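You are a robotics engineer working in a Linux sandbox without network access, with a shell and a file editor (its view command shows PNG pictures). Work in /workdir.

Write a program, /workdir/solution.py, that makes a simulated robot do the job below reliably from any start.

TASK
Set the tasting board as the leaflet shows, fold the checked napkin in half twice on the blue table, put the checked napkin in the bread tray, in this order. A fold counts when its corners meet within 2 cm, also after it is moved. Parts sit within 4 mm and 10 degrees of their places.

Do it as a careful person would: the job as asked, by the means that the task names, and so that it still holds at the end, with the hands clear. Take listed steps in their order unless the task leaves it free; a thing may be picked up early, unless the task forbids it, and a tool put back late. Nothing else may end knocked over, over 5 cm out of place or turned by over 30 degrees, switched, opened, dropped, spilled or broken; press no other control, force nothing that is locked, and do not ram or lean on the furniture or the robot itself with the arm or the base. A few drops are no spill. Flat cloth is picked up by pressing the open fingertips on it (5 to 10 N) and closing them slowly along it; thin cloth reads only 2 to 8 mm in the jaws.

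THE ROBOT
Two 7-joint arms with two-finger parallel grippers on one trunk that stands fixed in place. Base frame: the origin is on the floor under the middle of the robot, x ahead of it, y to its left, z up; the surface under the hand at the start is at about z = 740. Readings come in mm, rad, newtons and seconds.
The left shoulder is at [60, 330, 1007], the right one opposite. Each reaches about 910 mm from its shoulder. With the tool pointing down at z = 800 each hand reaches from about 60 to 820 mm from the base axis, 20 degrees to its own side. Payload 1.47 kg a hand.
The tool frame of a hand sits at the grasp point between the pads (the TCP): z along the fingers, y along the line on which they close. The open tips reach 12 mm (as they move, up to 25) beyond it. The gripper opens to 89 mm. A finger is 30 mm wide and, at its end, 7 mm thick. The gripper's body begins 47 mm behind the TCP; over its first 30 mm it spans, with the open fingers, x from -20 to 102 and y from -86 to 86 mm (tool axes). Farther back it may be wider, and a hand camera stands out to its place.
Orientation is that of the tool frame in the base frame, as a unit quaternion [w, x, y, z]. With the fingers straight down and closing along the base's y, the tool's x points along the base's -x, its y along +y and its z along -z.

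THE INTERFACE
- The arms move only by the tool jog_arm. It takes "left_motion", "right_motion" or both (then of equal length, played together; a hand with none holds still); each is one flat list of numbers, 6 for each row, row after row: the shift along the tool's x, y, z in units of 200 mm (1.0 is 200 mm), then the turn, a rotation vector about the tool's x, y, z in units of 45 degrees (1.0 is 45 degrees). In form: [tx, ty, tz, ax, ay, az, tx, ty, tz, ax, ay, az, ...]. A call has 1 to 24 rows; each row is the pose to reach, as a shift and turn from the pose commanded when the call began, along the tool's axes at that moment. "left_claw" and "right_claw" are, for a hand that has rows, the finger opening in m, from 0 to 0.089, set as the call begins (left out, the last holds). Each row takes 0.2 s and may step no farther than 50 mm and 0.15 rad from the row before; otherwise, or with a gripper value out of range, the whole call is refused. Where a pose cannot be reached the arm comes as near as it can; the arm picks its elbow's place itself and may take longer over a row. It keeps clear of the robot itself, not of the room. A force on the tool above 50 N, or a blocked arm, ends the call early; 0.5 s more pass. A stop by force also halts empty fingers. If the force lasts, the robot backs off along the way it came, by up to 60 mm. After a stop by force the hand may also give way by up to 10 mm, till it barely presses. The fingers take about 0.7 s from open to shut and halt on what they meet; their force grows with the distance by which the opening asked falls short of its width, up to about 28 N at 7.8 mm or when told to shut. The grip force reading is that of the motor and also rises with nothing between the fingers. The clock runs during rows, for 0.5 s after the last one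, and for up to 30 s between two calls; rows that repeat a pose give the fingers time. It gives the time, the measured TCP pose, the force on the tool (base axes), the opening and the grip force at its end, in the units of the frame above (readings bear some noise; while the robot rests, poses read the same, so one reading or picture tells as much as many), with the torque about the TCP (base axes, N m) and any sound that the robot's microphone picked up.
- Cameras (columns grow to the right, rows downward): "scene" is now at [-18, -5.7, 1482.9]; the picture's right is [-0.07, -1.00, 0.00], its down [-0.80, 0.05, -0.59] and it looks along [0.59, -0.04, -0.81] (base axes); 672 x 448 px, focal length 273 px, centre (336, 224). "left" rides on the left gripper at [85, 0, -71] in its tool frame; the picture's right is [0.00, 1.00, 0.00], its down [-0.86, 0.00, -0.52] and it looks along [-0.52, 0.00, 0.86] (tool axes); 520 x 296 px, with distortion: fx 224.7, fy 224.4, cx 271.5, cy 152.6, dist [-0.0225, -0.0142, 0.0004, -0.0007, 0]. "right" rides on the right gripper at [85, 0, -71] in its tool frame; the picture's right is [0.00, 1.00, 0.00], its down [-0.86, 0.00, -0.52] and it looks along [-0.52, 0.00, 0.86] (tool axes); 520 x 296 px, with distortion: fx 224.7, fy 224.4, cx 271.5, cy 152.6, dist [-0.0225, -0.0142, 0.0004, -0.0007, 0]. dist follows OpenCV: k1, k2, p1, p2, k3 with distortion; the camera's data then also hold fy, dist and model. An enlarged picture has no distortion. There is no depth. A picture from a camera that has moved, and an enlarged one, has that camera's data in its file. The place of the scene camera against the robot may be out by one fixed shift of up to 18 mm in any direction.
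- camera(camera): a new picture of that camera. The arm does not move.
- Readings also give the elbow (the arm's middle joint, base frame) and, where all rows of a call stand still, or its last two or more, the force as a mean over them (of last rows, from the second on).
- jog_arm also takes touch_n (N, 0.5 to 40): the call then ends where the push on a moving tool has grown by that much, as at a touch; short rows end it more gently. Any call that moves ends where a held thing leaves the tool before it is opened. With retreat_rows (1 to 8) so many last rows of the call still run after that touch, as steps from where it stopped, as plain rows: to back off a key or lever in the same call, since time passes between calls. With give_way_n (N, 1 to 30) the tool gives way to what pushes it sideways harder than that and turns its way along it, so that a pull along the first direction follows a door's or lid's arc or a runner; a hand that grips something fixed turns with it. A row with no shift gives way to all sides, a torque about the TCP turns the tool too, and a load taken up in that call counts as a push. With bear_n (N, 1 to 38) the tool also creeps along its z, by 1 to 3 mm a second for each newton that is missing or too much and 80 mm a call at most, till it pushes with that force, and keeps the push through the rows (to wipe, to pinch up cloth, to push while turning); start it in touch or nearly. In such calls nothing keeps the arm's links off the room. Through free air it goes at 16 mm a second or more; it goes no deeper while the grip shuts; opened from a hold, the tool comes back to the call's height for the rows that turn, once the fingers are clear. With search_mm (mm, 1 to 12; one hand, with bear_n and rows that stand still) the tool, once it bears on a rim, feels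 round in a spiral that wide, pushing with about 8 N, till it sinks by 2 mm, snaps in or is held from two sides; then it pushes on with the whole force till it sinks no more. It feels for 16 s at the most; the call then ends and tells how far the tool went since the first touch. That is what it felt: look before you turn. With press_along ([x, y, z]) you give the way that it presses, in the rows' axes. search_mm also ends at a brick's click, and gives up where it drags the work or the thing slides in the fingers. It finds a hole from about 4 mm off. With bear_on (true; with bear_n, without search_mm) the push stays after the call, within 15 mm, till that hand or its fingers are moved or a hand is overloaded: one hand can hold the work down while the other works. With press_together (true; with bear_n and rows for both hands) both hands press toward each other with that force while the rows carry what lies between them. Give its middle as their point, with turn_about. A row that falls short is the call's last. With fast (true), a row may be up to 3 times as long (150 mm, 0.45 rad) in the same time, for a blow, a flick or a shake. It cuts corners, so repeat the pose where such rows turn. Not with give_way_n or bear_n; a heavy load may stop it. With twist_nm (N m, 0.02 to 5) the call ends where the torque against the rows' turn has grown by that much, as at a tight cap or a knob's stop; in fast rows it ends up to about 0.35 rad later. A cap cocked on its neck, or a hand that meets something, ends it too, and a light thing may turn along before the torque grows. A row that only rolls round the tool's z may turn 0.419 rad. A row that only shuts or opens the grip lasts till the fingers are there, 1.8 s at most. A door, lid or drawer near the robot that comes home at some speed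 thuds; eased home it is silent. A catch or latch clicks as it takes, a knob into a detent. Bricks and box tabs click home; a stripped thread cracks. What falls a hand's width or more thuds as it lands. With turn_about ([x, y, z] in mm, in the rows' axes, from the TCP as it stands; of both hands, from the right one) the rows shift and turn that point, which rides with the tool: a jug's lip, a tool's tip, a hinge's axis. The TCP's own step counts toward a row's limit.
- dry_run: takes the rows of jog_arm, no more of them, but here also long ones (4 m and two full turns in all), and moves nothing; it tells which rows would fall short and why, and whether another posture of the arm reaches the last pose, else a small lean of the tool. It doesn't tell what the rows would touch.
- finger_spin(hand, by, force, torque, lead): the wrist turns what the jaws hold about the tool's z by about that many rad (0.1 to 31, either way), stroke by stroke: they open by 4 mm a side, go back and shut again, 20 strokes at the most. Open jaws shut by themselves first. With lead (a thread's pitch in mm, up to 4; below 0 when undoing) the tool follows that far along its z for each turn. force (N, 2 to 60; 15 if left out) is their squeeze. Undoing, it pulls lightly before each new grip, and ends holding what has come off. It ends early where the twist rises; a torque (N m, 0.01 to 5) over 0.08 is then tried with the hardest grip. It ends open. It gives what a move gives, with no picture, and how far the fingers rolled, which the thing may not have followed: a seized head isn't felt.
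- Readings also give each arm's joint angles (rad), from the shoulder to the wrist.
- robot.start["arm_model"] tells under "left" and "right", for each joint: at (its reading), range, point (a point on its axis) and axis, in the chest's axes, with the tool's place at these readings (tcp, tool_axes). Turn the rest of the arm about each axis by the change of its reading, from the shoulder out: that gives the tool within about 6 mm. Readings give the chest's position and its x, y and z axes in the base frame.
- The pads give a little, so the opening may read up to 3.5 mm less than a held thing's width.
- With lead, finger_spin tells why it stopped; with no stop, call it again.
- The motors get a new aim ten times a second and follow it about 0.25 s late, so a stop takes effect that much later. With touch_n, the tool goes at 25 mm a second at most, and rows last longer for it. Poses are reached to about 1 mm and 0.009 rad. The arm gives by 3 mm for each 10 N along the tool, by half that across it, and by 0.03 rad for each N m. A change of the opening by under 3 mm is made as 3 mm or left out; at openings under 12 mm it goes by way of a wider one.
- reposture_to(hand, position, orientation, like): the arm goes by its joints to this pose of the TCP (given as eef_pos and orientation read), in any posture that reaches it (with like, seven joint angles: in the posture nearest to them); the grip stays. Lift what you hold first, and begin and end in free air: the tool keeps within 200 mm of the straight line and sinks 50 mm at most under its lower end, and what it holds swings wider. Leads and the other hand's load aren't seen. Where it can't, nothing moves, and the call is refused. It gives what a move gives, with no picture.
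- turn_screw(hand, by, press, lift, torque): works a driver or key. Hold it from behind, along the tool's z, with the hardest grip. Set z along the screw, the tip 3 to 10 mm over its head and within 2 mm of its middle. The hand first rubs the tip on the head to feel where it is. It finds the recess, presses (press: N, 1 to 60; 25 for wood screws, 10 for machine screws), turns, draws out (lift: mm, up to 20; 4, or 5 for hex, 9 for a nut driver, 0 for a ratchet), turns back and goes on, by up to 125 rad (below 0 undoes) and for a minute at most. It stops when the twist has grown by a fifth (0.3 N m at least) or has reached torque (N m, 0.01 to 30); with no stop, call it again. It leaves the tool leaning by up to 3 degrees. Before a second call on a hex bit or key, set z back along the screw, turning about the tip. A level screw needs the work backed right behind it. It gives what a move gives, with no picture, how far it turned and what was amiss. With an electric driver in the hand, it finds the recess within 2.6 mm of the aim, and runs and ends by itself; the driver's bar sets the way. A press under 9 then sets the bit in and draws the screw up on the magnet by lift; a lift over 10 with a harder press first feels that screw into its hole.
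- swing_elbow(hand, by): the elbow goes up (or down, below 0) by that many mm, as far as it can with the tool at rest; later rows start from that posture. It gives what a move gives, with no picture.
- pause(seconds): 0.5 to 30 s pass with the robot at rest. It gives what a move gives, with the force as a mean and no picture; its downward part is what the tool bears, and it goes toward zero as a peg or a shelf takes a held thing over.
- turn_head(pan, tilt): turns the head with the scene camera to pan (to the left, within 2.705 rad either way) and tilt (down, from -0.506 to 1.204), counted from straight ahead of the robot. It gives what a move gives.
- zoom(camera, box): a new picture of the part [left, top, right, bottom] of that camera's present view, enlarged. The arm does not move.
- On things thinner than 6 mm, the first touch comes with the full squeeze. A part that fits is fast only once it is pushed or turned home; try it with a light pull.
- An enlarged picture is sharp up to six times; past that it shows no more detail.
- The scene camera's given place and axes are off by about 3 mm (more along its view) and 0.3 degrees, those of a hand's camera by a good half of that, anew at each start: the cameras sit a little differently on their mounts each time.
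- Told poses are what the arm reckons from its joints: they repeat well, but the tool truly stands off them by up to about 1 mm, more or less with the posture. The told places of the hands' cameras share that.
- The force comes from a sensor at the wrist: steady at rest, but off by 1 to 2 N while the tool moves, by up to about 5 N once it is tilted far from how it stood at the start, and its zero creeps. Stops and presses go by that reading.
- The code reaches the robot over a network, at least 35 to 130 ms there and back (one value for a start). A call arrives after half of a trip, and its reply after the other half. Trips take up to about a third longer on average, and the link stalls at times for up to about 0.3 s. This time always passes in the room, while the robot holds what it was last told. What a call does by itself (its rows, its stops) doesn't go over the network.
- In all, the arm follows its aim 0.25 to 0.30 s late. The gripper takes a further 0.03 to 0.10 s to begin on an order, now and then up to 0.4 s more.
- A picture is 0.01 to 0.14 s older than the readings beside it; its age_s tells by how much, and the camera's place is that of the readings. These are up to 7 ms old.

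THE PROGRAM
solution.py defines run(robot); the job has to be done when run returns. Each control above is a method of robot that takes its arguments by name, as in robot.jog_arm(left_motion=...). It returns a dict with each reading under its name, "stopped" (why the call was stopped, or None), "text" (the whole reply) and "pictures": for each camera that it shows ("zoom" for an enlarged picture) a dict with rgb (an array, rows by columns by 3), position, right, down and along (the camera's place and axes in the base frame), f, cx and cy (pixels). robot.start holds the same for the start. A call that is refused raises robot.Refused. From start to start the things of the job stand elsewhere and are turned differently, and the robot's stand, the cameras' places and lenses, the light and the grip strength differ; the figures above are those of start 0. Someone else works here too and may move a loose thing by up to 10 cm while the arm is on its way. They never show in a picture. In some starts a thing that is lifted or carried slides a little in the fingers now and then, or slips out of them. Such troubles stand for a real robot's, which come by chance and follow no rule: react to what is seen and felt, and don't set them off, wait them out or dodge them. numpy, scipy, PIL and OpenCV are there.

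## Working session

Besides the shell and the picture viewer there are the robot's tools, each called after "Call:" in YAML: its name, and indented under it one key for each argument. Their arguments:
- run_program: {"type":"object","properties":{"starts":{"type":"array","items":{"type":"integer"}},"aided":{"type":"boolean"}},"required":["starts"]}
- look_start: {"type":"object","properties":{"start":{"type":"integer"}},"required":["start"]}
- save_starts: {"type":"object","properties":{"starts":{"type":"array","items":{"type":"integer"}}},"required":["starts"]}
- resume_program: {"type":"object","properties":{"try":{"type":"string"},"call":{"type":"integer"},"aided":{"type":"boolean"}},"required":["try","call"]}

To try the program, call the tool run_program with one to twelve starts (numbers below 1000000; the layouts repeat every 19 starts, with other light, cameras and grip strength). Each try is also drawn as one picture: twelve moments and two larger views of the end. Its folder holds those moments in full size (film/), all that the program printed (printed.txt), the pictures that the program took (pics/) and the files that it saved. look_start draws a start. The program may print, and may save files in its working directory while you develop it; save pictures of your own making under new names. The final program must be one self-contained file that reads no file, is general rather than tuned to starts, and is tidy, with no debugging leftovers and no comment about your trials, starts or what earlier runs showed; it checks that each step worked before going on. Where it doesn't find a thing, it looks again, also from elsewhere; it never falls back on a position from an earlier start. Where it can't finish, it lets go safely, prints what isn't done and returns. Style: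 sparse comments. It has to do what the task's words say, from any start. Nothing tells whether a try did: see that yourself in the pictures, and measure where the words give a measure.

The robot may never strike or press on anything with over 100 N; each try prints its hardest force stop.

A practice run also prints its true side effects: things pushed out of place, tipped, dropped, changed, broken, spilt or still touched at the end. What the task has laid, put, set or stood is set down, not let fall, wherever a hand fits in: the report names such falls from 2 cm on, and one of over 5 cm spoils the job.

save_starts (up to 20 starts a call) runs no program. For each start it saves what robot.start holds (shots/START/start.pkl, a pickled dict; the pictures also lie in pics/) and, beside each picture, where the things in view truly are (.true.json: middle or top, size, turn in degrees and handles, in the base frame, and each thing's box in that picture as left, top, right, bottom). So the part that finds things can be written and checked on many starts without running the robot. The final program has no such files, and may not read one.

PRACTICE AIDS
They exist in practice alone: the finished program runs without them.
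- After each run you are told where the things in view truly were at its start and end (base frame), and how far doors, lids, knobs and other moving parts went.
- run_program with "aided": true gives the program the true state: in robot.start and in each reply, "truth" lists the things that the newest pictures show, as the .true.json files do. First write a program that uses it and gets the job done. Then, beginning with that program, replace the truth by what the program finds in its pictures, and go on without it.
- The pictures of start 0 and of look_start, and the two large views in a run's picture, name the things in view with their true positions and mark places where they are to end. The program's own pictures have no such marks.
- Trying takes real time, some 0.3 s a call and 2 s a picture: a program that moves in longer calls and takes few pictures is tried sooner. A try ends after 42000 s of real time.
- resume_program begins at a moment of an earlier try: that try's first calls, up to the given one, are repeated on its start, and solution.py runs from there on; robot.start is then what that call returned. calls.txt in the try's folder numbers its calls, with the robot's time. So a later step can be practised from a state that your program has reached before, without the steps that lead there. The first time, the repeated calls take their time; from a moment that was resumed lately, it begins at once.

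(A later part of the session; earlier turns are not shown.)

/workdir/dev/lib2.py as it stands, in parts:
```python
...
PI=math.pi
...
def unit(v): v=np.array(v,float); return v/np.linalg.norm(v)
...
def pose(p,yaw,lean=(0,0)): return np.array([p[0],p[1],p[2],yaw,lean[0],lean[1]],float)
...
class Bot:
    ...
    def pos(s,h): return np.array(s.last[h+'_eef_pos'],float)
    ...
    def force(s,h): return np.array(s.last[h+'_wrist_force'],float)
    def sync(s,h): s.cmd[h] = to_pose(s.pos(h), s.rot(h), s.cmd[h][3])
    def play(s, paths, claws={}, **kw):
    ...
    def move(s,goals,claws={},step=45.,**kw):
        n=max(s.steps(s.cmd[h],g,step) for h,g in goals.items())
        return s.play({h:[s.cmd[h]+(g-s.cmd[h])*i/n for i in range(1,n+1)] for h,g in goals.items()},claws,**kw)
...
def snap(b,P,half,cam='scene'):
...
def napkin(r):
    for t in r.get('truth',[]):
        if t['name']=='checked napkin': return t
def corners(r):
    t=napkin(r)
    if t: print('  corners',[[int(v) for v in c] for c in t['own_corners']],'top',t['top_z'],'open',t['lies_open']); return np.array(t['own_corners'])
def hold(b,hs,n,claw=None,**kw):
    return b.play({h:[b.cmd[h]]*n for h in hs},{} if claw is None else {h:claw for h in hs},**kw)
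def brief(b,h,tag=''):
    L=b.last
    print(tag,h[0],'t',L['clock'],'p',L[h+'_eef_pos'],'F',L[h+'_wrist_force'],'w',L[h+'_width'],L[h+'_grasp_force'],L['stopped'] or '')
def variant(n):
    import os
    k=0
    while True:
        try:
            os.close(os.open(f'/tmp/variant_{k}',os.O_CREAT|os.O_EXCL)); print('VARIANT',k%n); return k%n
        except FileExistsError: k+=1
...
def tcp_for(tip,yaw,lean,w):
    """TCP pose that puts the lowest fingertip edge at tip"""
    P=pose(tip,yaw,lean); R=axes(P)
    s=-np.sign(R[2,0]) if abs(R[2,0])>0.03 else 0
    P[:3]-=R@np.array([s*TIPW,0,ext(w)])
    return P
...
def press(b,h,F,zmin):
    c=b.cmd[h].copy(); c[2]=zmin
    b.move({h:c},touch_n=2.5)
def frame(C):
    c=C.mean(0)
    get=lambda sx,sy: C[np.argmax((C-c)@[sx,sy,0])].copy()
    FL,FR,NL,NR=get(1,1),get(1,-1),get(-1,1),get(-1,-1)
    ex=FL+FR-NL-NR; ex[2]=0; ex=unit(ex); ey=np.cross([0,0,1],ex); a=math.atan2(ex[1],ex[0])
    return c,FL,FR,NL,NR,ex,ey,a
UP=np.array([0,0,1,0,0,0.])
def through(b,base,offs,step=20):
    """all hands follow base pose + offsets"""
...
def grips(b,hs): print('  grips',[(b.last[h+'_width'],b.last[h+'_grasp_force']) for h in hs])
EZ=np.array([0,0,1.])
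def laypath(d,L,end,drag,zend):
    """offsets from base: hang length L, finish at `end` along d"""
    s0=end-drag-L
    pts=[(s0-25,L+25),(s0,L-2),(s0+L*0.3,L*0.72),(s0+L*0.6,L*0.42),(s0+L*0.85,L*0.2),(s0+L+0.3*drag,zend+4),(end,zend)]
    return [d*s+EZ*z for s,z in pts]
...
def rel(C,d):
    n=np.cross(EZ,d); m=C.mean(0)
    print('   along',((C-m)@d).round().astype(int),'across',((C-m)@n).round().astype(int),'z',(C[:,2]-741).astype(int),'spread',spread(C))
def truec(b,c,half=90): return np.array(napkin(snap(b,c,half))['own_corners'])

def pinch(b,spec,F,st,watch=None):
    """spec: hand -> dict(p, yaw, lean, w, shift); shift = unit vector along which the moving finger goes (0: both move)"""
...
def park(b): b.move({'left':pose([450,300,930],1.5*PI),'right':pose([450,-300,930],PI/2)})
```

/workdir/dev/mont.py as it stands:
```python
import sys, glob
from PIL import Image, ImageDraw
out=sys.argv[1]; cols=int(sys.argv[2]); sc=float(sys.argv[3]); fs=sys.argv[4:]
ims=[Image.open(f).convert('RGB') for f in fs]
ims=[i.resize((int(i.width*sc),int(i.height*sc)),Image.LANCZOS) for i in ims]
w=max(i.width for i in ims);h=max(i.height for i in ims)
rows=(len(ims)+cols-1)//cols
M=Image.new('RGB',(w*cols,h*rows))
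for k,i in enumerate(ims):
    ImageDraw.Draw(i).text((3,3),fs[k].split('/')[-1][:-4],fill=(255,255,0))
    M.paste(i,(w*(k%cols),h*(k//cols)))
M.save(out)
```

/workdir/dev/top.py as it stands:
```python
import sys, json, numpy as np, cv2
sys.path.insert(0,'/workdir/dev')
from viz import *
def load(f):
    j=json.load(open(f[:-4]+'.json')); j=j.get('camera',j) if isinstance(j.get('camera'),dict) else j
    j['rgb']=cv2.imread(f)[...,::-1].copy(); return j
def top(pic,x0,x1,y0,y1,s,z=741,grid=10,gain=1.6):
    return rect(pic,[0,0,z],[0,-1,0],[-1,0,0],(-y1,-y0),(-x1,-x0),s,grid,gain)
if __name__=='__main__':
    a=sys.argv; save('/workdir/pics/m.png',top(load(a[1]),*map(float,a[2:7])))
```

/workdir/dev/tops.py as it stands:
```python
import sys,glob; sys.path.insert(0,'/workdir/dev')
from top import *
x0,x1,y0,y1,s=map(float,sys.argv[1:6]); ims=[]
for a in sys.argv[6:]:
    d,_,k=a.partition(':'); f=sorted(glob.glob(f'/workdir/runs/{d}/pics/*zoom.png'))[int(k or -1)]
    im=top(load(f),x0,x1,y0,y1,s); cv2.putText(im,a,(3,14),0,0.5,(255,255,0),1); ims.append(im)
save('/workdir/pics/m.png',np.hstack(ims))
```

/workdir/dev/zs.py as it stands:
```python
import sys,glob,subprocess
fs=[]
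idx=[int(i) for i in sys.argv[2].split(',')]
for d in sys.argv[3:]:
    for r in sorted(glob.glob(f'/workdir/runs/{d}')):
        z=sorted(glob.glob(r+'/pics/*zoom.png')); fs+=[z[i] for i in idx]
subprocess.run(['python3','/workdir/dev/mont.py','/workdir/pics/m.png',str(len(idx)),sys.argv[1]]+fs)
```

View /workdir/pics/flat.png

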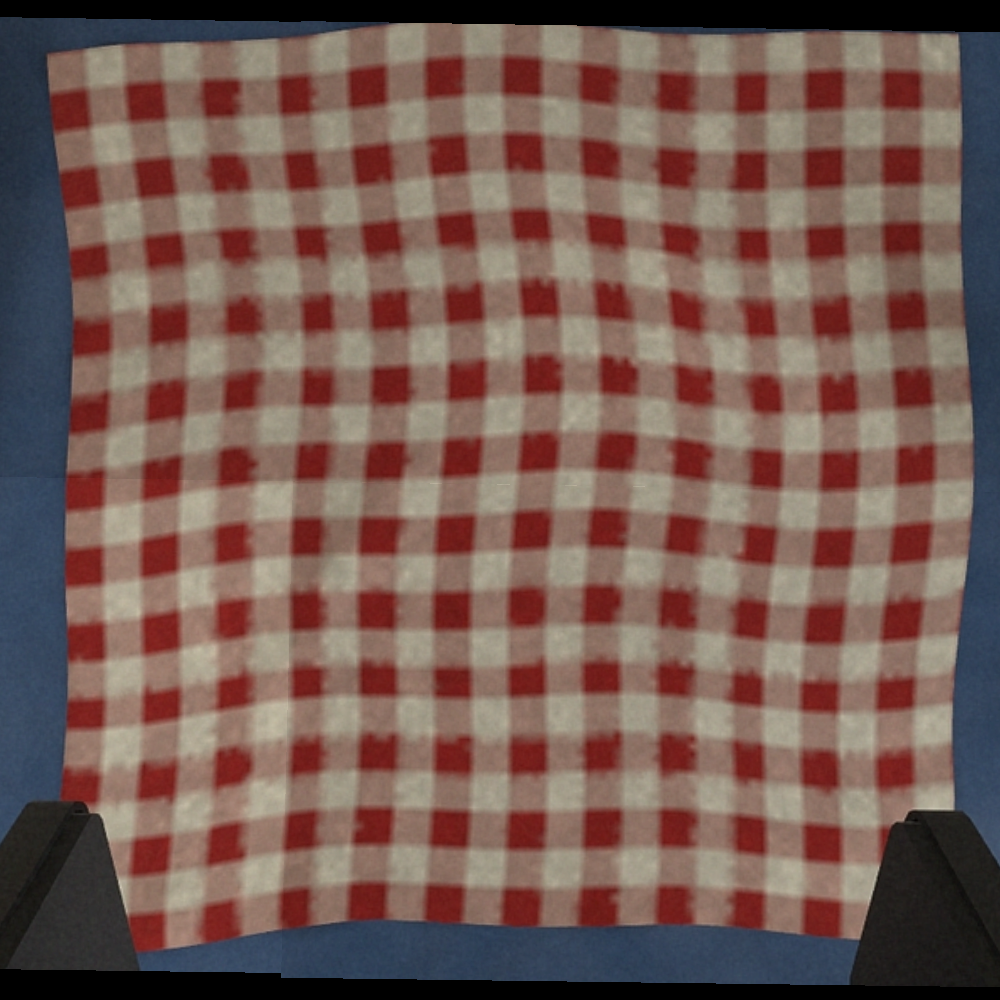

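```bash
cd /workdir; cat > /tmp/prof.py <<'E'
import cv2,numpy as np
im=cv2.imread('pics/flat.png').astype(int)
m=(im[...,2]>im[...,0]+4)&(im[...,2]>55)
ys=np.arange(60,800,37)
L=np.array([np.nonzero(m[y])[0][[0,-1]] for y in ys])/2.5
print('x',(ys/2.5).round()); print('left',L[:,0].round(1)); print('right',L[:,1].round(1))
xs=np.arange(60,950,37)
T=np.array([np.nonzero(m[:,x])[0][[0,-1]] for x in xs])/2.5
print('y',(xs/2.5).round()); print('far',T[:,0].round(1)); print('near',T[:,1].round(1))
E
python3 /tmp/prof.py; python3 dev/tops.py 310 710 -130 110 2.2 029_start0:0
```

```text
x [ 24.  39.  54.  68.  83.  98. 113. 128. 142. 157. 172. 187. 202. 216.
 231. 246. 261. 276. 290. 305.]
left [18.8 19.6 21.2 23.2 25.2 27.2 28.4 29.2 28.8 28.4 27.6 26.4 26.  26.
 25.6 26.8 26.8 27.2 26.4 25.2]
right [383.6 384.4 384.4 384.4 383.6 384.4 384.4 385.6 386.8 388.4 388.8 389.2
 388.4 387.6 385.6 384.  382.  381.2 380.4 380.8]
y [ 24.  39.  54.  68.  83.  98. 113. 128. 142. 157. 172. 187. 202. 216.
 231. 246. 261. 276. 290. 305. 320. 335. 350. 364. 379.]
far [20.4 18.8 17.2 17.2 16.4 16.  15.2 13.6 11.2  9.6  9.2  9.6  9.6 10.
 10.4 11.6 12.8 13.6 14.  13.2 12.8 12.4 12.8 13.2 13.6]
near [320.4 325.6 380.8 379.2 377.2 374.  371.6 369.6 368.  367.6 368.8 369.2
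 370.  370.4 370.4 370.4 369.6 370.  370.4 371.6 373.6 375.2 356.  324.4
 324.4]
```

View /workdir/pics/m.png

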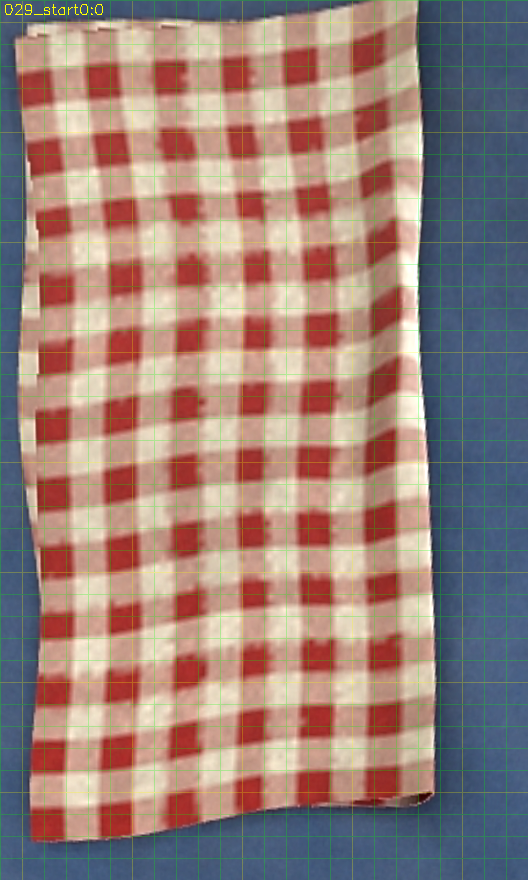

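```bash
cd /workdir; cat > dev/e2.py <<'E'
def run(robot):
    try: main(robot)
    except robot.Refused as e: print('REFUSED',e)
def strip(C):
    o=np.argsort(C[:,0]); n=C[o[:2]].mean(0); f=C[o[2:]].mean(0); n[2]=f[2]=741; ex=unit(f-n); ey=np.cross(EZ,ex)
    return (n+f)/2,ex,ey,math.atan2(ex[1],ex[0])
def pairs(b,c): 
    C=truec(b,c,100); print('   top-lower',(C[0]-C[1])[:2],(C[3]-C[2])[:2],'lower',C[1][:2],C[2][:2]); return C
def main(robot):
    b=Bot(robot); v=variant(4); ez=EZ
    c=np.array([500,0,741.])
    C=pairs(b,c); m,ex,ey,a=strip(C)
    E=m+ey*(((C[1]+C[2])/2-m)@ey+8.6)+ex*10
    G={'left':tcp_for(E+ey*3,PI+a,(0,0),0),'right':tcp_for(E-ey*140,PI/2+a,(0,0),70)}
    b.move({h:g+UP*70 for h,g in G.items()},{'left':0,'right':70})
    b.move({h:g+UP*14 for h,g in G.items()})
    press(b,'left',8,G['left'][2]-12); hold(b,['left'],4,bear_n=8,bear_on=True); brief(b,'left')
    h='right'
    for k in range(2):
        press(b,h,2,G[h][2]-12); hold(b,[h],3,bear_n=2); brief(b,h)
        b.move({h:b.cmd[h]+np.r_[-ey*8,0,0,0]},step=3,bear_n=2); brief(b,h); brief(b,'left')
        b.move({h:b.cmd[h]+UP*20}); b.sync(h)
        C=pairs(b,c)
    b.move({h:b.cmd[h]+UP*80 for h in G}); park(b)
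    C=pairs(b,c)
E
cat dev/lib2.py dev/e2.py > solution.py; rm -f /tmp/variant_*
```

```text
(no output)
```

Call:
resume_program:
  try: "022_start0"
  call: 17
  aided: true

```text
start 0: the program ran to its end; ended at 54 s after 19 calls; force stops 0; side effects: none; picture: runs/034_start0/film.png
truly, at the start (base frame, mm): beer tasting board middle [652.0, -414.0, 751.0], turned -76.0 degrees; tasting glass middle [509.0, -237.0, 784.0], turned 14.0 degrees; wheat beer card middle [370.0, -408.0, 770.0], turned -90.0 degrees; tasting glass middle [485.0, -345.0, 784.0], turned -122.0 degrees; pale beer card middle [370.0, -275.0, 770.0], turned -90.0 degrees; tasting glass middle [328.0, -417.0, 784.0], turned -3.0 degrees; amber beer card middle [370.0, -474.0, 770.0], turned -90.0 degrees; tasting glass middle [508.0, -478.0, 784.0], turned 24.0 degrees; hoppy beer card middle [370.0, -342.0, 770.0], turned -90.0 degrees; checked napkin middle [516.0, 5.0, 740.0], its own corners [[325.0, 186.0, 741.0], [338.0, -176.0, 741.0], [698.0, -170.0, 741.0], [685.0, 193.0, 741.0]], 100% lying open; blue table top [645.0, -30.0, 740.0], turned -90.0 degrees; bread tray top [602.0, 366.0, 745.0], turned -98.0 degrees; leaflet middle [867.0, -378.0, 873.0], turned -86.0 degrees
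truly, at the end (base frame, mm): beer tasting board middle [652.0, -414.0, 751.0], turned -76.0 degrees; tasting glass middle [509.0, -237.0, 784.0], turned 14.0 degrees; wheat beer card middle [370.0, -408.0, 770.0], turned -90.0 degrees; tasting glass middle [485.0, -345.0, 784.0], turned -122.0 degrees; pale beer card middle [370.0, -275.0, 770.0], turned -90.0 degrees; tasting glass middle [328.0, -417.0, 784.0], turned -3.0 degrees; amber beer card middle [370.0, -474.0, 770.0], turned -90.0 degrees; tasting glass middle [508.0, -478.0, 784.0], turned 24.0 degrees; hoppy beer card middle [370.0, -342.0, 770.0], turned -90.0 degrees; checked napkin middle [519.0, -9.0, 741.0], its own corners [[334.0, 76.0, 742.0], [341.0, 73.0, 741.0], [695.0, 84.0, 741.0], [684.0, 82.0, 742.0]], 52% lying open; blue table top [645.0, -30.0, 740.0], turned -90.0 degrees; bread tray top [602.0, 366.0, 745.0], turned -98.0 degrees; bread tray middle [602.0, 366.0, 755.0], turned -98.0 degrees; leaflet middle [867.0, -378.0, 873.0], turned -86.0 degrees
VARIANT 0
   top-lower [-7.  7.] [-8.  6.] lower [334.  77.] [695.  86.]
 l t 39.7 p [522.8, 92.8, 765.8] F [-1.1, 0.3, 8.4] w 0.0 22.4 
 r t 42.4 p [524.3, -49.6, 760.5] F [0.2, 0.1, 2.1] w 70.0 0.4 
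 r t 43.5 p [524.3, -56.9, 760.4] F [-0.3, 1.3, 2.0] w 70.0 0.4 
 l t 43.5 p [522.7, 92.7, 765.8] F [-1.0, 0.3, 8.3] w 0.0 22.6 
   top-lower [-8.  6.] [-9.  2.] lower [339.  75.] [694.  84.]
 r t 47.4 p [524.4, -57.7, 760.2] F [-0.3, 0.0, 3.8] w 70.5 0.9 
 r t 48.6 p [524.6, -65.3, 760.5] F [-0.4, 1.8, 2.5] w 70.5 0.6 
 l t 48.6 p [522.9, 92.7, 765.8] F [-1.2, 0.3, 7.4] w 0.0 22.6 
   top-lower [-7.  3.] [-11.  -1.] lower [341.  73.] [695.  83.]
   top-lower [-7.  3.] [-11.  -2.] lower [341.  73.] [695.  84.]
```

```bash
cd /workdir; cat > dev/e2.py <<'E'
def run(robot):
    try: main(robot)
    except robot.Refused as e: print('REFUSED',e)
def strip(C):
    o=np.argsort(C[:,0]); n=C[o[:2]].mean(0); f=C[o[2:]].mean(0); n[2]=f[2]=741; ex=unit(f-n); ey=np.cross(EZ,ex)
    return (n+f)/2,ex,ey,math.atan2(ex[1],ex[0])
def pairs(b,c): 
    C=truec(b,c,100); print('   top-lower',(C[0]-C[1])[:2],(C[3]-C[2])[:2],'lower',C[1][:2],C[2][:2]); return C
def main(robot):
    b=Bot(robot); v=variant(8); ez=EZ
    c=np.array([500,0,741.])
    C=np.array([[327, 84, 742], [334, 77, 741], [695, 86, 741], [687, 92, 742.]]); m,ex,ey,a=strip(C)
    E=(C[1]+C[2])/2+ey*8.6; T=(C[0]+C[3])/2-ey*5.4
    R=dict(p=m-ey*166-ex*3,yaw=PI/2+a,lean=(0,0),w=40,shift=(0,0)); F=8; st=12
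    if v==0: Lf=dict(p=E+ey*2,yaw=1.5*PI+a,lean=(0,0),w=38,shift=(0,0))
    if v==1: Lf=dict(p=T-ey*12+ex*2,yaw=1.5*PI+a,lean=(0,0),w=64,shift=ex); R['w']=64; R['shift']=ex; F=15
    if v==2: Lf=dict(p=T-ey*12+ex*3,yaw=1.5*PI+a,lean=(0,0),w=64,shift=(0,0)); R['w']=64; F=24
    base=pinch(b,{'left':Lf,'right':R},F,st)
    rel(truec(b,c,70),ex)
    through(b,base,[ez*190]); rel(truec(b,c+ez*120,60),ex); grips(b,base); print(b.force('left'),b.force('right'))
    d=-ex
    through(b,base,laypath(d,165 if v==0 else 152,70,50,10)); rel(truec(b,c,70),d)
    hold(b,list(base),3,claw=24)
    through(b,base,[ez*100+d*70])
    park(b)
    C3=truec(b,c,60); rel(C3,d)
E
cat dev/lib2.py dev/e2.py > solution.py; rm -f /tmp/variant_*
```

```text
(no output)
```

Call:
resume_program:
  try: "022_start0"
  call: 17
  aided: true

```text
start 0: the program ran to its end; ended at 65 s after 22 calls; force stops 0; side effects: none; picture: runs/035_start0/film.png
truly, at the start (base frame, mm): beer tasting board middle [652.0, -414.0, 751.0], turned -76.0 degrees; tasting glass middle [509.0, -237.0, 784.0], turned 14.0 degrees; wheat beer card middle [370.0, -408.0, 770.0], turned -90.0 degrees; tasting glass middle [485.0, -345.0, 784.0], turned -122.0 degrees; pale beer card middle [370.0, -275.0, 770.0], turned -90.0 degrees; tasting glass middle [328.0, -417.0, 784.0], turned -3.0 degrees; amber beer card middle [370.0, -474.0, 770.0], turned -90.0 degrees; tasting glass middle [508.0, -478.0, 784.0], turned 24.0 degrees; hoppy beer card middle [370.0, -342.0, 770.0], turned -90.0 degrees; checked napkin middle [516.0, 5.0, 740.0], its own corners [[325.0, 186.0, 741.0], [338.0, -176.0, 741.0], [698.0, -170.0, 741.0], [685.0, 193.0, 741.0]], 100% lying open; blue table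 top [645.0, -30.0, 740.0], turned -90.0 degrees; bread tray top [602.0, 366.0, 745.0], turned -98.0 degrees; leaflet middle [867.0, -378.0, 873.0], turned -86.0 degrees
truly, at the end (base frame, mm): beer tasting board middle [652.0, -414.0, 751.0], turned -76.0 degrees; tasting glass middle [509.0, -237.0, 784.0], turned 14.0 degrees; wheat beer card middle [370.0, -408.0, 770.0], turned -90.0 degrees; tasting glass middle [485.0, -345.0, 784.0], turned -122.0 degrees; pale beer card middle [370.0, -275.0, 770.0], turned -90.0 degrees; tasting glass middle [328.0, -417.0, 784.0], turned -3.0 degrees; amber beer card middle [370.0, -474.0, 770.0], turned -90.0 degrees; tasting glass middle [508.0, -478.0, 784.0], turned 24.0 degrees; hoppy beer card middle [370.0, -342.0, 770.0], turned -90.0 degrees; checked napkin middle [524.0, -48.0, 750.0], its own corners [[610.0, 60.0, 741.0], [513.0, -120.0, 740.0], [634.0, -62.0, 741.0], [584.0, 89.0, 741.0]], 32% lying open; blue table top [645.0, -30.0, 740.0], turned -90.0 degrees; bread tray top [602.0, 366.0, 745.0], turned -98.0 degrees; bread tray middle [602.0, 366.0, 755.0], turned -98.0 degrees; leaflet middle [867.0, -378.0, 873.0], turned -86.0 degrees
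VARIANT 0
pinch [(2.5, 3.1), (7.5, 14.8)] [[8, 9, 9, 6], [8, 8, 8, 8]]
   along [-167 -167  178  156] across [  1 -10  -5  15] z [1 0 0 0] spread 345
   along [-15 -67  82  -1] across [ 51 -90 -44  83] z [13  0  0 47] spread 192
  grips [(1.5, 27.7), (1.5, 27.2)]
[ 0.1  0.4 -0.3] [-0.2  0.4 -0.4]
   along [-26  75 -47  -1] across [-68 110  55 -97] z [ 0 -1  0  0] spread 221
   along [-26  75 -47  -1] across [-68 110  55 -97] z [ 0 -1  0  0] spread 221
```

Call:
resume_program:
  try: "022_start0"
  call: 17
  aided: true

```text
start 0: the program ran to its end; ended at 66 s after 24 calls; force stops 0; side effects: none; picture: runs/036_start0/film.png
truly, at the start (base frame, mm): beer tasting board middle [652.0, -414.0, 751.0], turned -76.0 degrees; tasting glass middle [509.0, -237.0, 784.0], turned 14.0 degrees; wheat beer card middle [370.0, -408.0, 770.0], turned -90.0 degrees; tasting glass middle [485.0, -345.0, 784.0], turned -122.0 degrees; pale beer card middle [370.0, -275.0, 770.0], turned -90.0 degrees; tasting glass middle [328.0, -417.0, 784.0], turned -3.0 degrees; amber beer card middle [370.0, -474.0, 770.0], turned -90.0 degrees; tasting glass middle [508.0, -478.0, 784.0], turned 24.0 degrees; hoppy beer card middle [370.0, -342.0, 770.0], turned -90.0 degrees; checked napkin middle [516.0, 5.0, 740.0], its own corners [[325.0, 186.0, 741.0], [338.0, -176.0, 741.0], [698.0, -170.0, 741.0], [685.0, 193.0, 741.0]], 100% lying open; blue table top [645.0, -30.0, 740.0], turned -90.0 degrees; bread tray top [602.0, 366.0, 745.0], turned -98.0 degrees; leaflet middle [867.0, -378.0, 873.0], turned -86.0 degrees
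truly, at the end (base frame, mm): beer tasting board middle [652.0, -414.0, 751.0], turned -76.0 degrees; tasting glass middle [509.0, -237.0, 784.0], turned 14.0 degrees; wheat beer card middle [370.0, -408.0, 770.0], turned -90.0 degrees; tasting glass middle [485.0, -345.0, 784.0], turned -122.0 degrees; pale beer card middle [370.0, -275.0, 770.0], turned -90.0 degrees; tasting glass middle [328.0, -417.0, 784.0], turned -3.0 degrees; amber beer card middle [370.0, -474.0, 770.0], turned -90.0 degrees; tasting glass middle [508.0, -478.0, 784.0], turned 24.0 degrees; hoppy beer card middle [370.0, -342.0, 770.0], turned -90.0 degrees; checked napkin middle [532.0, 1.0, 744.0], its own corners [[596.0, 96.0, 741.0], [616.0, 80.0, 741.0], [629.0, 85.0, 741.0], [616.0, 95.0, 743.0]], 28% lying open; blue table top [645.0, -30.0, 740.0], turned -90.0 degrees; bread tray top [602.0, 366.0, 745.0], turned -98.0 degrees; bread tray middle [602.0, 366.0, 755.0], turned -98.0 degrees; leaflet middle [867.0, -378.0, 873.0], turned -86.0 degrees
VARIANT 1
pinch [(4.8, 7.4), (4.5, 3.7)] [[15, 11, 16, 22, 20, 19], [11, 11, 19, 22, 21, 18]]
SHORT left [537.  71. 781.] [534.4  74.8 768.6] [0.405, 0.525, 0.093, 1.939, -0.066, 0.7, 2.131]
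SHORT right [540. -80. 780.] [538.7 -85.2 768.3] [-0.223, 0.693, 0.77, 1.913, -0.66, 0.824, 2.463]
   along [-151 -152  157  145] across [ 5 -6 -4  6] z [1 0 0 1] spread 309
   along [-11  -1   4   7] across [ 9 -7 -6  4] z [43 37 28 43] spread 25
  grips [(3.5, 3.3), (2.5, 27.4)]
[ 0.  -0.1  0. ] [ 0.   0.  -0.4]
   along [ 18  -2 -15  -1] across [-8  9  5 -5] z [0 0 0 2] spread 35
   along [ 18  -2 -15  -2] across [-7  9  4 -6] z [0 0 0 2] spread 35
```

Call:
resume_program:
  try: "022_start0"
  call: 17
  aided: true

```text
start 0: the program ran to its end; ended at 67 s after 24 calls; force stops 1, the hardest at 61 N; side effects: none; picture: runs/037_start0/film.png
truly, at the start (base frame, mm): beer tasting board middle [652.0, -414.0, 751.0], turned -76.0 degrees; tasting glass middle [509.0, -237.0, 784.0], turned 14.0 degrees; wheat beer card middle [370.0, -408.0, 770.0], turned -90.0 degrees; tasting glass middle [485.0, -345.0, 784.0], turned -122.0 degrees; pale beer card middle [370.0, -275.0, 770.0], turned -90.0 degrees; tasting glass middle [328.0, -417.0, 784.0], turned -3.0 degrees; amber beer card middle [370.0, -474.0, 770.0], turned -90.0 degrees; tasting glass middle [508.0, -478.0, 784.0], turned 24.0 degrees; hoppy beer card middle [370.0, -342.0, 770.0], turned -90.0 degrees; checked napkin middle [516.0, 5.0, 740.0], its own corners [[325.0, 186.0, 741.0], [338.0, -176.0, 741.0], [698.0, -170.0, 741.0], [685.0, 193.0, 741.0]], 100% lying open; blue table top [645.0, -30.0, 740.0], turned -90.0 degrees; bread tray top [602.0, 366.0, 745.0], turned -98.0 degrees; leaflet middle [867.0, -378.0, 873.0], turned -86.0 degrees
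truly, at the end (base frame, mm): beer tasting board middle [652.0, -414.0, 751.0], turned -76.0 degrees; tasting glass middle [509.0, -237.0, 784.0], turned 14.0 degrees; wheat beer card middle [370.0, -408.0, 770.0], turned -90.0 degrees; tasting glass middle [485.0, -345.0, 784.0], turned -122.0 degrees; pale beer card middle [370.0, -275.0, 770.0], turned -90.0 degrees; tasting glass middle [328.0, -417.0, 784.0], turned -3.0 degrees; amber beer card middle [370.0, -474.0, 770.0], turned -90.0 degrees; tasting glass middle [508.0, -478.0, 784.0], turned 24.0 degrees; hoppy beer card middle [370.0, -342.0, 770.0], turned -90.0 degrees; checked napkin middle [567.0, -12.0, 748.0], its own corners [[545.0, 60.0, 740.0], [535.0, 37.0, 741.0], [670.0, 80.0, 741.0], [654.0, 90.0, 742.0]], 27% lying open; blue table top [645.0, -30.0, 740.0], turned -90.0 degrees; bread tray top [602.0, 366.0, 745.0], turned -98.0 degrees; bread tray middle [602.0, 366.0, 755.0], turned -98.0 degrees; leaflet middle [867.0, -378.0, 873.0], turned -86.0 degrees
VARIANT 2
pinch [(74.0, 7.4), (74.0, 7.7)] [[9, 17, 14, 14, 9, 11], [9, 16, 15, 12, 9, 12]]
   along [-151 -149  156  145] across [ 4 -4 -4  4] z [1 0 0 1] spread 307
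   along [-159 -156  163  152] across [ -6 -13   5  13] z [1 0 0 1] spread 322
  grips [(1.5, 28.0), (2.0, 27.6)]
[ 0.1 -0.1  0. ] [-0.4  0.  -0.3]
SHORT left [501.  70. 753.] [508.1  67.7 766.9] [0.471, 0.456, 0.058, 2.079, -0.049, 0.578, 2.162]
SHORT right [502. -82. 753.] [510.  -77.7 768.2] [-0.248, 0.62, 0.789, 2.051, -0.674, 0.71, 2.52]
   along [ 57  67 -70 -54] across [  6  28 -12 -22] z [-1 -1  0  1] spread 143
   along [ 56  67 -69 -54] across [  5  28 -12 -22] z [-1  0  0  1] spread 142
```

```bash
cd /workdir
for r in 004_start0 006_start0 007_start0 008_start0 009_start0; do echo "== $r"; awk '/^def (run|main|fold)/{f=1} f' runs/$r/solution.py | grep -n "yaw\|PI" | head -6 | cut -c1-220; tail -3 runs/$r/printed.txt | cut -c1-150; done
```

```text
== 004_start0
23:    for k,(yaw) in enumerate((math.pi/2+0.244,)):
24:        R=tool(yaw,0.3)
Refused: -4 is not a number from 0 to 296
== 006_start0
 t 71.3 p [476.4, 147.8, 878.8] cmd [630.  80. 775.] F [-0.2, -0.1, 0.1] w 0.0 20.6 
 t 74.6 p [476.9, 147.0, 979.6] cmd [630.  80. 875.] F [0.1, 0.1, -0.2] w 50.0 0.1 
{'name': 'checked napkin', 'centre': [516.0, 5.0, 740.0], 'corners': [[325.0, 186.0, 741.0], [338.0, -176.0, 741.0], [698.0, -170.0, 741.0], [685.0, 1
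== 007_start0
3:    b.go('right',[400,-380,1050],PI/2)
4:    b.go(h,[400,300,900],PI*1.5)
 l t 71.5 p [628.6, 79.7, 772.9] F [-0.1, -0.3, 0.8] w 2.0 18.0 
 l t 74.8 p [628.0, 80.4, 872.3] F [-0.1, 0.0, -0.1] w 50.5 0.0 
  corners [[642, 103, 743], [361, -62, 741], [686, -151, 741], [658, 211, 741]] top 780.0 open 0.64
== 008_start0
7:    b.move({'left':pose([480,200,950],PI),'right':pose([480,-200,950],PI)})
8:    t0,t1,w,ix,iy,yl,yr=[(0.5,0.95,36,12,24,PI,PI),(0,0,30,14,17,PI/2,1.5*PI),(0.,0.95,30,12,20,PI,PI),(0,0,40,12,17,PI/2,1.5*PI)][v]
12:    yaw={'left':yl+a,'right':yr+a}
13:    pinch(b,{h:(tips[h],yaw[h],ex[:2]*t0) for h in tips},w)
18:            p=tips[h]+(ends[h]-tips[h])*(1-math.cos(PI*s))/2
19:            p[2]=742+125*math.sin(PI*s)+8*s
down r t 27.0 p [352.0, -159.1, 773.9] F [-0.3, 0.4, 0.2] w 2.0 21.0 
  corners [[348, 185, 740], [354, -175, 741], [353, -172, 748], [338, 181, 746]] top 762.0 open 0.48
  corners [[345, 186, 741], [354, -175, 741], [363, -167, 745], [347, 181, 747]] top 758.0 open 0.49
== 009_start0
5:    b.move({'left':pose([480,200,950],PI/2),'right':pose([480,-200,950],1.5*PI)})
10:    yaw={'left':PI/2+a,'right':1.5*PI+a}
11:    pinch(b,{h:(tips[h],yaw[h],(0,0)) for h in tips},w,ws=[w-8,w/2-3,0])
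12:    arc(b,tips,ends,yaw,(0,0),(0,0),125,zend)
15:    b.move({'left':pose([400,330,950],PI),'right':pose([400,-380,1000],PI)})
21:    pinch(b,{h:(tips[h],PI+a,(0,0))},w2,ws=list(np.arange(w2-8,8,-8))+[0])
SHORT left [ 6.0227e+02  1.3596e+02  8.5232e+02  3.1600e+00  1.0000e-02 -5.6000e-01] [601.7 136.1 846.1] [-0.14, 0.473, 0.36, 1.895, 0.576, 0.778, -0.
  corners [[353, 160, 741], [543, -37, 741], [668, 116, 742], [713, 147, 741]] top 780.0 open 0.45
  corners [[353, 160, 741], [543, -37, 741], [664, 115, 743], [713, 147, 741]] top 776.0 open 0.46
```

```bash
cd /workdir; cat > dev/e3.py <<'E'
def run(robot):
    try: main(robot)
    except robot.Refused as e: print('REFUSED',e)
def strip(C):
    o=np.argsort(C[:,0]); n=C[o[:2]].mean(0); f=C[o[2:]].mean(0); n[2]=f[2]=741; ex=unit(f-n); ey=np.cross(EZ,ex)
    return n,f,ex,ey,math.atan2(ex[1],ex[0])
def flip(b,base,ends,H,n=22):
    paths={h:[] for h in base}
    for k in range(2,n+1):
        s=k/n; q=(1-math.cos(PI*s))/2
        for h in base:
            P=base[h]+(ends[h]-base[h])*q; P[3:]=base[h][3:]+(ends[h]-base[h])[3:]*s
            P[2]+=H*math.sin(PI*s); paths[h].append(P)
    b.play(paths)
def main(robot):
    b=Bot(robot); v=variant(8); ez=EZ
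    c=np.array([500,0,741.])
    C=np.array([[327, 84, 742], [334, 77, 741], [695, 86, 741], [687, 92, 742.]]); n,f,ex,ey,a=strip(C)
    w,t0,dy=[(54,14,-PI/2),(44,12,-PI/2),(54,14,0),(64,12,-PI/2)][v]
    u=-unit(ex+ey); m=(n+f)/2
    Lf=dict(p=f+u*(t0+w/2),yaw=1.75*PI+a,lean=(0,0),w=w,shift=u)
    R=dict(p=f-ey*168+ex*(11-3-17),yaw=PI/2+a,lean=(0,0),w=34,shift=-ex)
    base=pinch(b,{'left':Lf,'right':R},8,10)
    corners(snap(b,f,60))
    ends={h:g+np.r_[-2*((g[:3]-m)@ex)*ex+ez*14,0,0,0] for h,g in base.items()}; ends['left'][3]+=dy
    flip(b,base,ends,115); grips(b,base)
    rel(truec(b,n+ex*70-ey*60,60),ex)
    hold(b,list(base),4,claw=40)
    b.move({h:b.cmd[h]+UP*100 for h in base})
    park(b)
    rel(truec(b,n+ex*90-ey*90,55),ex)
E
cat dev/lib2.py dev/e3.py > solution.py; rm -f /tmp/variant_*
```

```text
(no output)
```

Call:
resume_program:
  try: "022_start0"
  call: 17
  aided: true

```text
start 0: the program ran to its end; ended at 61 s after 20 calls; force stops 0; side effects: none; picture: runs/038_start0/film.png
truly, at the start (base frame, mm): beer tasting board middle [652.0, -414.0, 751.0], turned -76.0 degrees; tasting glass middle [509.0, -237.0, 784.0], turned 14.0 degrees; wheat beer card middle [370.0, -408.0, 770.0], turned -90.0 degrees; tasting glass middle [485.0, -345.0, 784.0], turned -122.0 degrees; pale beer card middle [370.0, -275.0, 770.0], turned -90.0 degrees; tasting glass middle [328.0, -417.0, 784.0], turned -3.0 degrees; amber beer card middle [370.0, -474.0, 770.0], turned -90.0 degrees; tasting glass middle [508.0, -478.0, 784.0], turned 24.0 degrees; hoppy beer card middle [370.0, -342.0, 770.0], turned -90.0 degrees; checked napkin middle [516.0, 5.0, 740.0], its own corners [[325.0, 186.0, 741.0], [338.0, -176.0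, 741.0], [698.0, -170.0, 741.0], [685.0, 193.0, 741.0]], 100% lying open; blue table top [645.0, -30.0, 740.0], turned -90.0 degrees; bread tray top [602.0, 366.0, 745.0], turned -98.0 degrees; leaflet middle [867.0, -378.0, 873.0], turned -86.0 degrees
truly, at the end (base frame, mm): beer tasting board middle [652.0, -414.0, 751.0], turned -76.0 degrees; tasting glass middle [509.0, -237.0, 784.0], turned 14.0 degrees; wheat beer card middle [370.0, -408.0, 770.0], turned -90.0 degrees; tasting glass middle [485.0, -345.0, 784.0], turned -122.0 degrees; pale beer card middle [370.0, -275.0, 770.0], turned -90.0 degrees; tasting glass middle [328.0, -417.0, 784.0], turned -3.0 degrees; amber beer card middle [370.0, -474.0, 770.0], turned -90.0 degrees; tasting glass middle [508.0, -478.0, 784.0], turned 24.0 degrees; hoppy beer card middle [370.0, -342.0, 770.0], turned -90.0 degrees; checked napkin middle [415.0, 2.0, 748.0], its own corners [[328.0, 84.0, 742.0], [337.0, 79.0, 741.0], [415.0, 51.0, 743.0], [379.0, 21.0, 760.0]], 25% lying open; blue table top [645.0, -30.0, 740.0], turned -90.0 degrees; bread tray top [602.0, 366.0, 745.0], turned -98.0 degrees; bread tray middle [602.0, 366.0, 755.0], turned -98.0 degrees; leaflet middle [867.0, -378.0, 873.0], turned -86.0 degrees
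VARIANT 0
pinch [(4.5, 3.4), (3.2, 27.9)] [[10, 10, 10, 9, 8], [8, 8, 8, 8, 8]]
  corners [[331, 85, 742], [339, 79, 741], [652, 66, 747], [646, 56, 746]] top 768.0 open 0.47
  grips [(2.5, 27.8), (3.2, 27.7)]
   along [-40 -31  49  22] across [ 25  20 -14 -31] z [ 0  0  3 14] spread 97
   along [-36 -27  50  13] across [ 26  21  -9 -38] z [ 1  0  2 19] spread 93
```

```bash
cd /workdir; python3 dev/zs.py 0.7 0,1,2 '038_*'
```

```text
(no output)
```

View /workdir/pics/m.png

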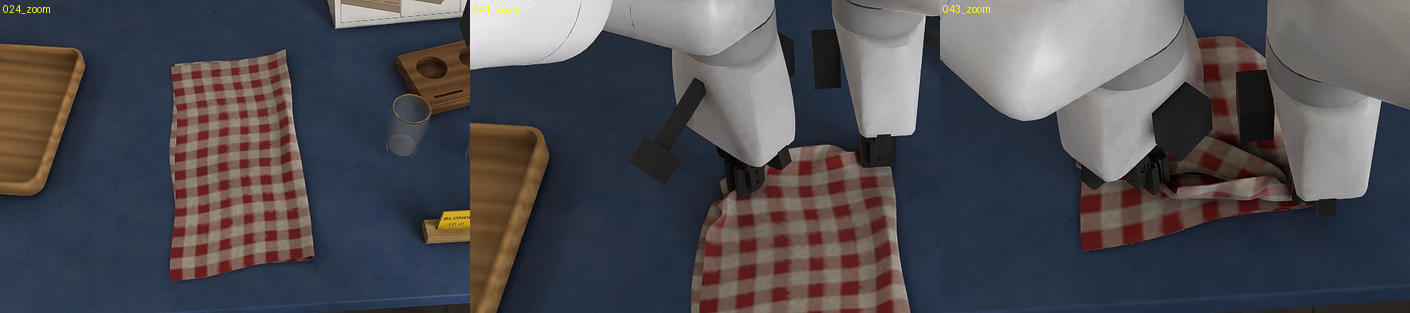

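```bash
cd /workdir; python3 dev/zs.py 1 2,3 '038_*'
```

```text
(no output)
```

View /workdir/pics/m.png

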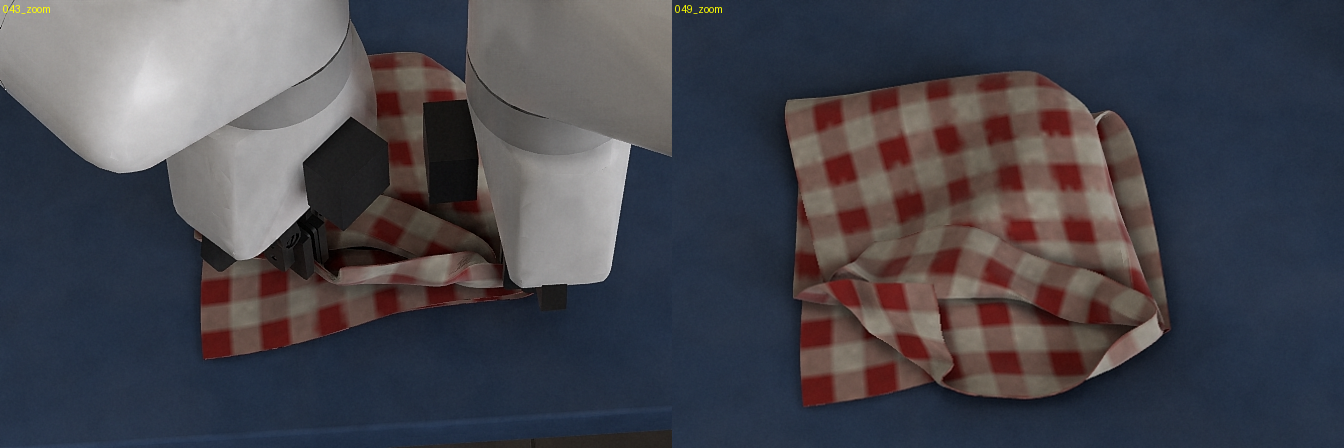

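```bash
cd /workdir
awk '/^def (run|main)/{f=1} f' runs/017_start0/solution.py | sed -n 1,26p | cut -c1-230; cut -c1-140 runs/017_start0/printed.txt | head -8;  cut -c1-140 runs/017_start19/printed.txt | head -8
```

```text
def run(robot):
    b=Bot(robot); v=variant(2); ez=EZ
    tray=thing(robot.start,'bread tray')
    C=np.array(napkin(robot.start)['own_corners'])
    c,FL,FR,NL,NR,ex,ey,a=frame(C)
    w2,F2,sg=[(76,9,-1),(66,12,-1)][v]
    b.move({'left':pose([560,200,950],PI),'right':pose([360,-200,950],PI)})
    F,N=(FL+FR)/2-ex*14,(NL+NR)/2+ex*26
    base=grab(b,{'left':(F,PI+a,ex[:2]*0.3),'right':(N,PI+a,(0,0))},40,7,40)
    through(b,base,[ez*195]+laypath(-ey,170,85,60,10))
    hold(b,list(base),3,claw=30)
    through(b,base,[ez*120-ey*85])
    b.move({'left':pose([450,330,950],1.5*PI),'right':pose([450,-330,950],PI/2)})
    C2=corners(snap(b,c,100))
    o=np.argsort(C2@ex); n=C2[o[:2]].mean(0); f=C2[o[2:]].mean(0); ex=unit((f-n)*[1,1,0]); ey=np.cross(ez,ex); a=math.atan2(ex[1],ex[0])
    m=(n+f)/2; m[2]=741
    base=grab(b,{'left':(m-ey*25,1.5*PI+a,-ey[:2]*0.0),'right':(m-ey*160,PI/2+a,ey[:2]*0.2)},w2,F2,8)
    through(b,base,[ez*180]); rel(truec(b,c+ez*120,60),ex); grips(b,base)
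    d=ex*sg
    through(b,base,laypath(d,150,70,60,12)); rel(truec(b,c,70),d)
    hold(b,list(base),3,claw=36)
    through(b,base,[ez*120+d*70])
    b.move({'left':pose([450,330,950],1.5*PI),'right':pose([450,-330,950],PI/2)})
    C3=truec(b,c,60); rel(C3,d)
    s=C3.mean(0)+d*178-ey*90; h='left'
    w=66; din=56
VARIANT 1
grab [(2.0, 9.0), (2.0, 28.1)] [[7], [8]]
  corners [[330, 83, 742], [338, 79, 741], [698, 85, 741], [690, 90, 742]] top 753.0 open 0.53
grab [(10.0, 27.1), (10.8, 26.3)] [[14, 12, 14, 14, 11, 13, 11], [13, 13, 15, 13, 13, 14, 12]]
SHORT left [518.  57. 777.] [514.3  58.6 768.9] [0.415, 0.49, 0.129, 2.005, -0.112, 0.648, 2.204]
SHORT right [520. -71. 779.] [515.9 -72.3 770.9] [-0.284, 0.597, 0.757, 2.1, -0.429, 0.55, 2.285]
   along [-13  -6   4  14] across [ 4 -9  4  1] z [18 11 18 37] spread 34
  grips [(3.5, 9.1), (10.8, 25.9)]
VARIANT 0
grab [(2.7, 3.1), (2.4, 5.1)] [[8], [7]]
  corners [[331, 86, 742], [339, 82, 741], [700, 83, 741], [691, 89, 742]] top 753.0 open 0.53
grab [(3.2, 11.9), (4.1, 26.8)] [[10, 11, 12, 10, 10, 10, 10, 9], [11, 10, 11, 11, 11, 11, 10, 10]]
   along [-4 -3  2  5] across [ 5 -9 -5  8] z [35 28 33 46] spread 26
  grips [(3.2, 26.6), (4.1, 27.3)]
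   along [10 -7 -8  4] across [ -4  13   3 -13] z [0 0 0 1] spread 28
   along [10 -6 -7  3] across [ -4  13   3 -12] z [0 0 0 1] spread 27
```

```bash
cd /workdir; cat > dev/e4.py <<'E'
def run(robot):
    try: main(robot)
    except robot.Refused as e: print('REFUSED',e)
def pairs(b,c,half=100):
    C=truec(b,c,half); print('   top-lower',(C[0]-C[1]),(C[3]-C[2]),'lower',C[1],C[2]); return C
def main(robot):
    b=Bot(robot); v=variant(4); ez=EZ
    C=np.array(napkin(robot.start)['own_corners'])
    c,FL,FR,NL,NR,ex,ey,a=frame(C)
    b.move({'left':pose([560,200,950],PI),'right':pose([360,-200,950],PI)})
    F,N=(FL+FR)/2-ex*14+ey*15,(NL+NR)/2+ex*26+ey*15
    base=pinch(b,{'left':dict(p=F,yaw=PI+a,lean=ex[:2]*0.3,w=40,shift=(0,0)),'right':dict(p=N,yaw=PI+a,lean=(0,0),w=40,shift=(0,0))},7,40)
    base={h:g+np.r_[-10,0,0,0,0,0] for h,g in base.items()}
    d=-ey; s0=-100; D=[8,0,16,8][v]
    through(b,base,[ez*205,ez*205+d*(s0-15)]); hold(b,list(base),8); pairs(b,c)
    through(b,base,[ez*178+d*s0,ez*150+d*(s0+D)],step=8); pairs(b,c)
    through(b,base,[ez*120+d*(s0+D+32),ez*10+d*(s0+D+140)],step=12); C=pairs(b,c)
    e=s0+D+140
    for k in range(4):
        off=(C[0]-C[1]+C[3]-C[2])[1]/2
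        if off<-6: break
        e+=7; through(b,base,[ez*10+d*e]); C=pairs(b,c)
    hs=list(base)
    hold(b,hs,3,claw=24)
    b.move({h:b.cmd[h]+UP*100 for h in hs})
    park(b)
    pairs(b,c)
E
cat dev/lib2.py dev/e4.py > solution.py; rm -f /tmp/variant_*
```

```text
(no output)
```

Call:
run_program:
  starts: [0]
  aided: true

```text
start 0: the program ran to its end; ended at 36 s after 24 calls; force stops 0; side effects: none; picture: runs/039_start0/film.png
truly, at the start (base frame, mm): beer tasting board middle [652.0, -414.0, 751.0], turned -76.0 degrees; tasting glass middle [509.0, -237.0, 784.0], turned 14.0 degrees; wheat beer card middle [370.0, -408.0, 770.0], turned -90.0 degrees; tasting glass middle [485.0, -345.0, 784.0], turned -122.0 degrees; pale beer card middle [370.0, -275.0, 770.0], turned -90.0 degrees; tasting glass middle [328.0, -417.0, 784.0], turned -3.0 degrees; amber beer card middle [370.0, -474.0, 770.0], turned -90.0 degrees; tasting glass middle [508.0, -478.0, 784.0], turned 24.0 degrees; hoppy beer card middle [370.0, -342.0, 770.0], turned -90.0 degrees; checked napkin middle [516.0, 5.0, 740.0], its own corners [[325.0, 186.0, 741.0], [338.0, -176.0, 741.0], [698.0, -170.0, 741.0], [685.0, 193.0, 741.0]], 100% lying open; blue table top [645.0, -30.0, 740.0], turned -90.0 degrees; bread tray top [602.0, 366.0, 745.0], turned -98.0 degrees; leaflet middle [867.0, -378.0, 873.0], turned -86.0 degrees
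truly, at the end (base frame, mm): beer tasting board middle [652.0, -414.0, 751.0], turned -76.0 degrees; tasting glass middle [509.0, -237.0, 784.0], turned 14.0 degrees; wheat beer card middle [370.0, -408.0, 770.0], turned -90.0 degrees; tasting glass middle [485.0, -345.0, 784.0], turned -122.0 degrees; pale beer card middle [370.0, -275.0, 770.0], turned -90.0 degrees; tasting glass middle [328.0, -417.0, 784.0], turned -3.0 degrees; amber beer card middle [370.0, -474.0, 770.0], turned -90.0 degrees; tasting glass middle [508.0, -478.0, 784.0], turned 24.0 degrees; hoppy beer card middle [370.0, -342.0, 770.0], turned -90.0 degrees; checked napkin middle [505.0, 33.0, 742.0], its own corners [[315.0, 114.0, 742.0], [323.0, 117.0, 741.0], [682.0, 127.0, 741.0], [676.0, 117.0, 742.0]], 53% lying open; blue table top [645.0, -30.0, 740.0], turned -90.0 degrees; bread tray top [602.0, 366.0, 745.0], turned -98.0 degrees; bread tray middle [602.0, 366.0, 755.0], turned -98.0 degrees; leaflet middle [867.0, -378.0, 873.0], turned -86.0 degrees
VARIANT 0
pinch [(2.5, 3.0), (2.0, 28.1)] [[8, 7], [8, 5]]
   top-lower [-11.  13.  30.] [-9. -1. 29.] lower [325. 126. 765.] [683. 147. 765.]
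   top-lower [-9.  2.  0.] [ -7. -12.   1.] lower [323. 118. 741.] [682. 129. 741.]
   top-lower [-6.  0.  1.] [ -6. -10.   1.] lower [323. 118. 741.] [682. 127. 741.]
   top-lower [-8. -3.  1.] [ -6. -10.   1.] lower [323. 117. 741.] [682. 127. 741.]
   top-lower [-8. -3.  1.] [ -6. -10.   1.] lower [323. 117. 741.] [682. 127. 741.]
```

```bash
cd /workdir
cat > /tmp/t.py <<'E'
def run(robot):
    b=Bot(robot)
    b.move({'left':pose([330,330,1000],1.5*PI),'right':pose([560,-20,1150],PI/2)},{'right':0})
    r=snap(b,b.pos('right'),22); print(b.pos('right'))
E
cat dev/lib2.py /tmp/t.py > solution.py
```

```text
(no output)
```

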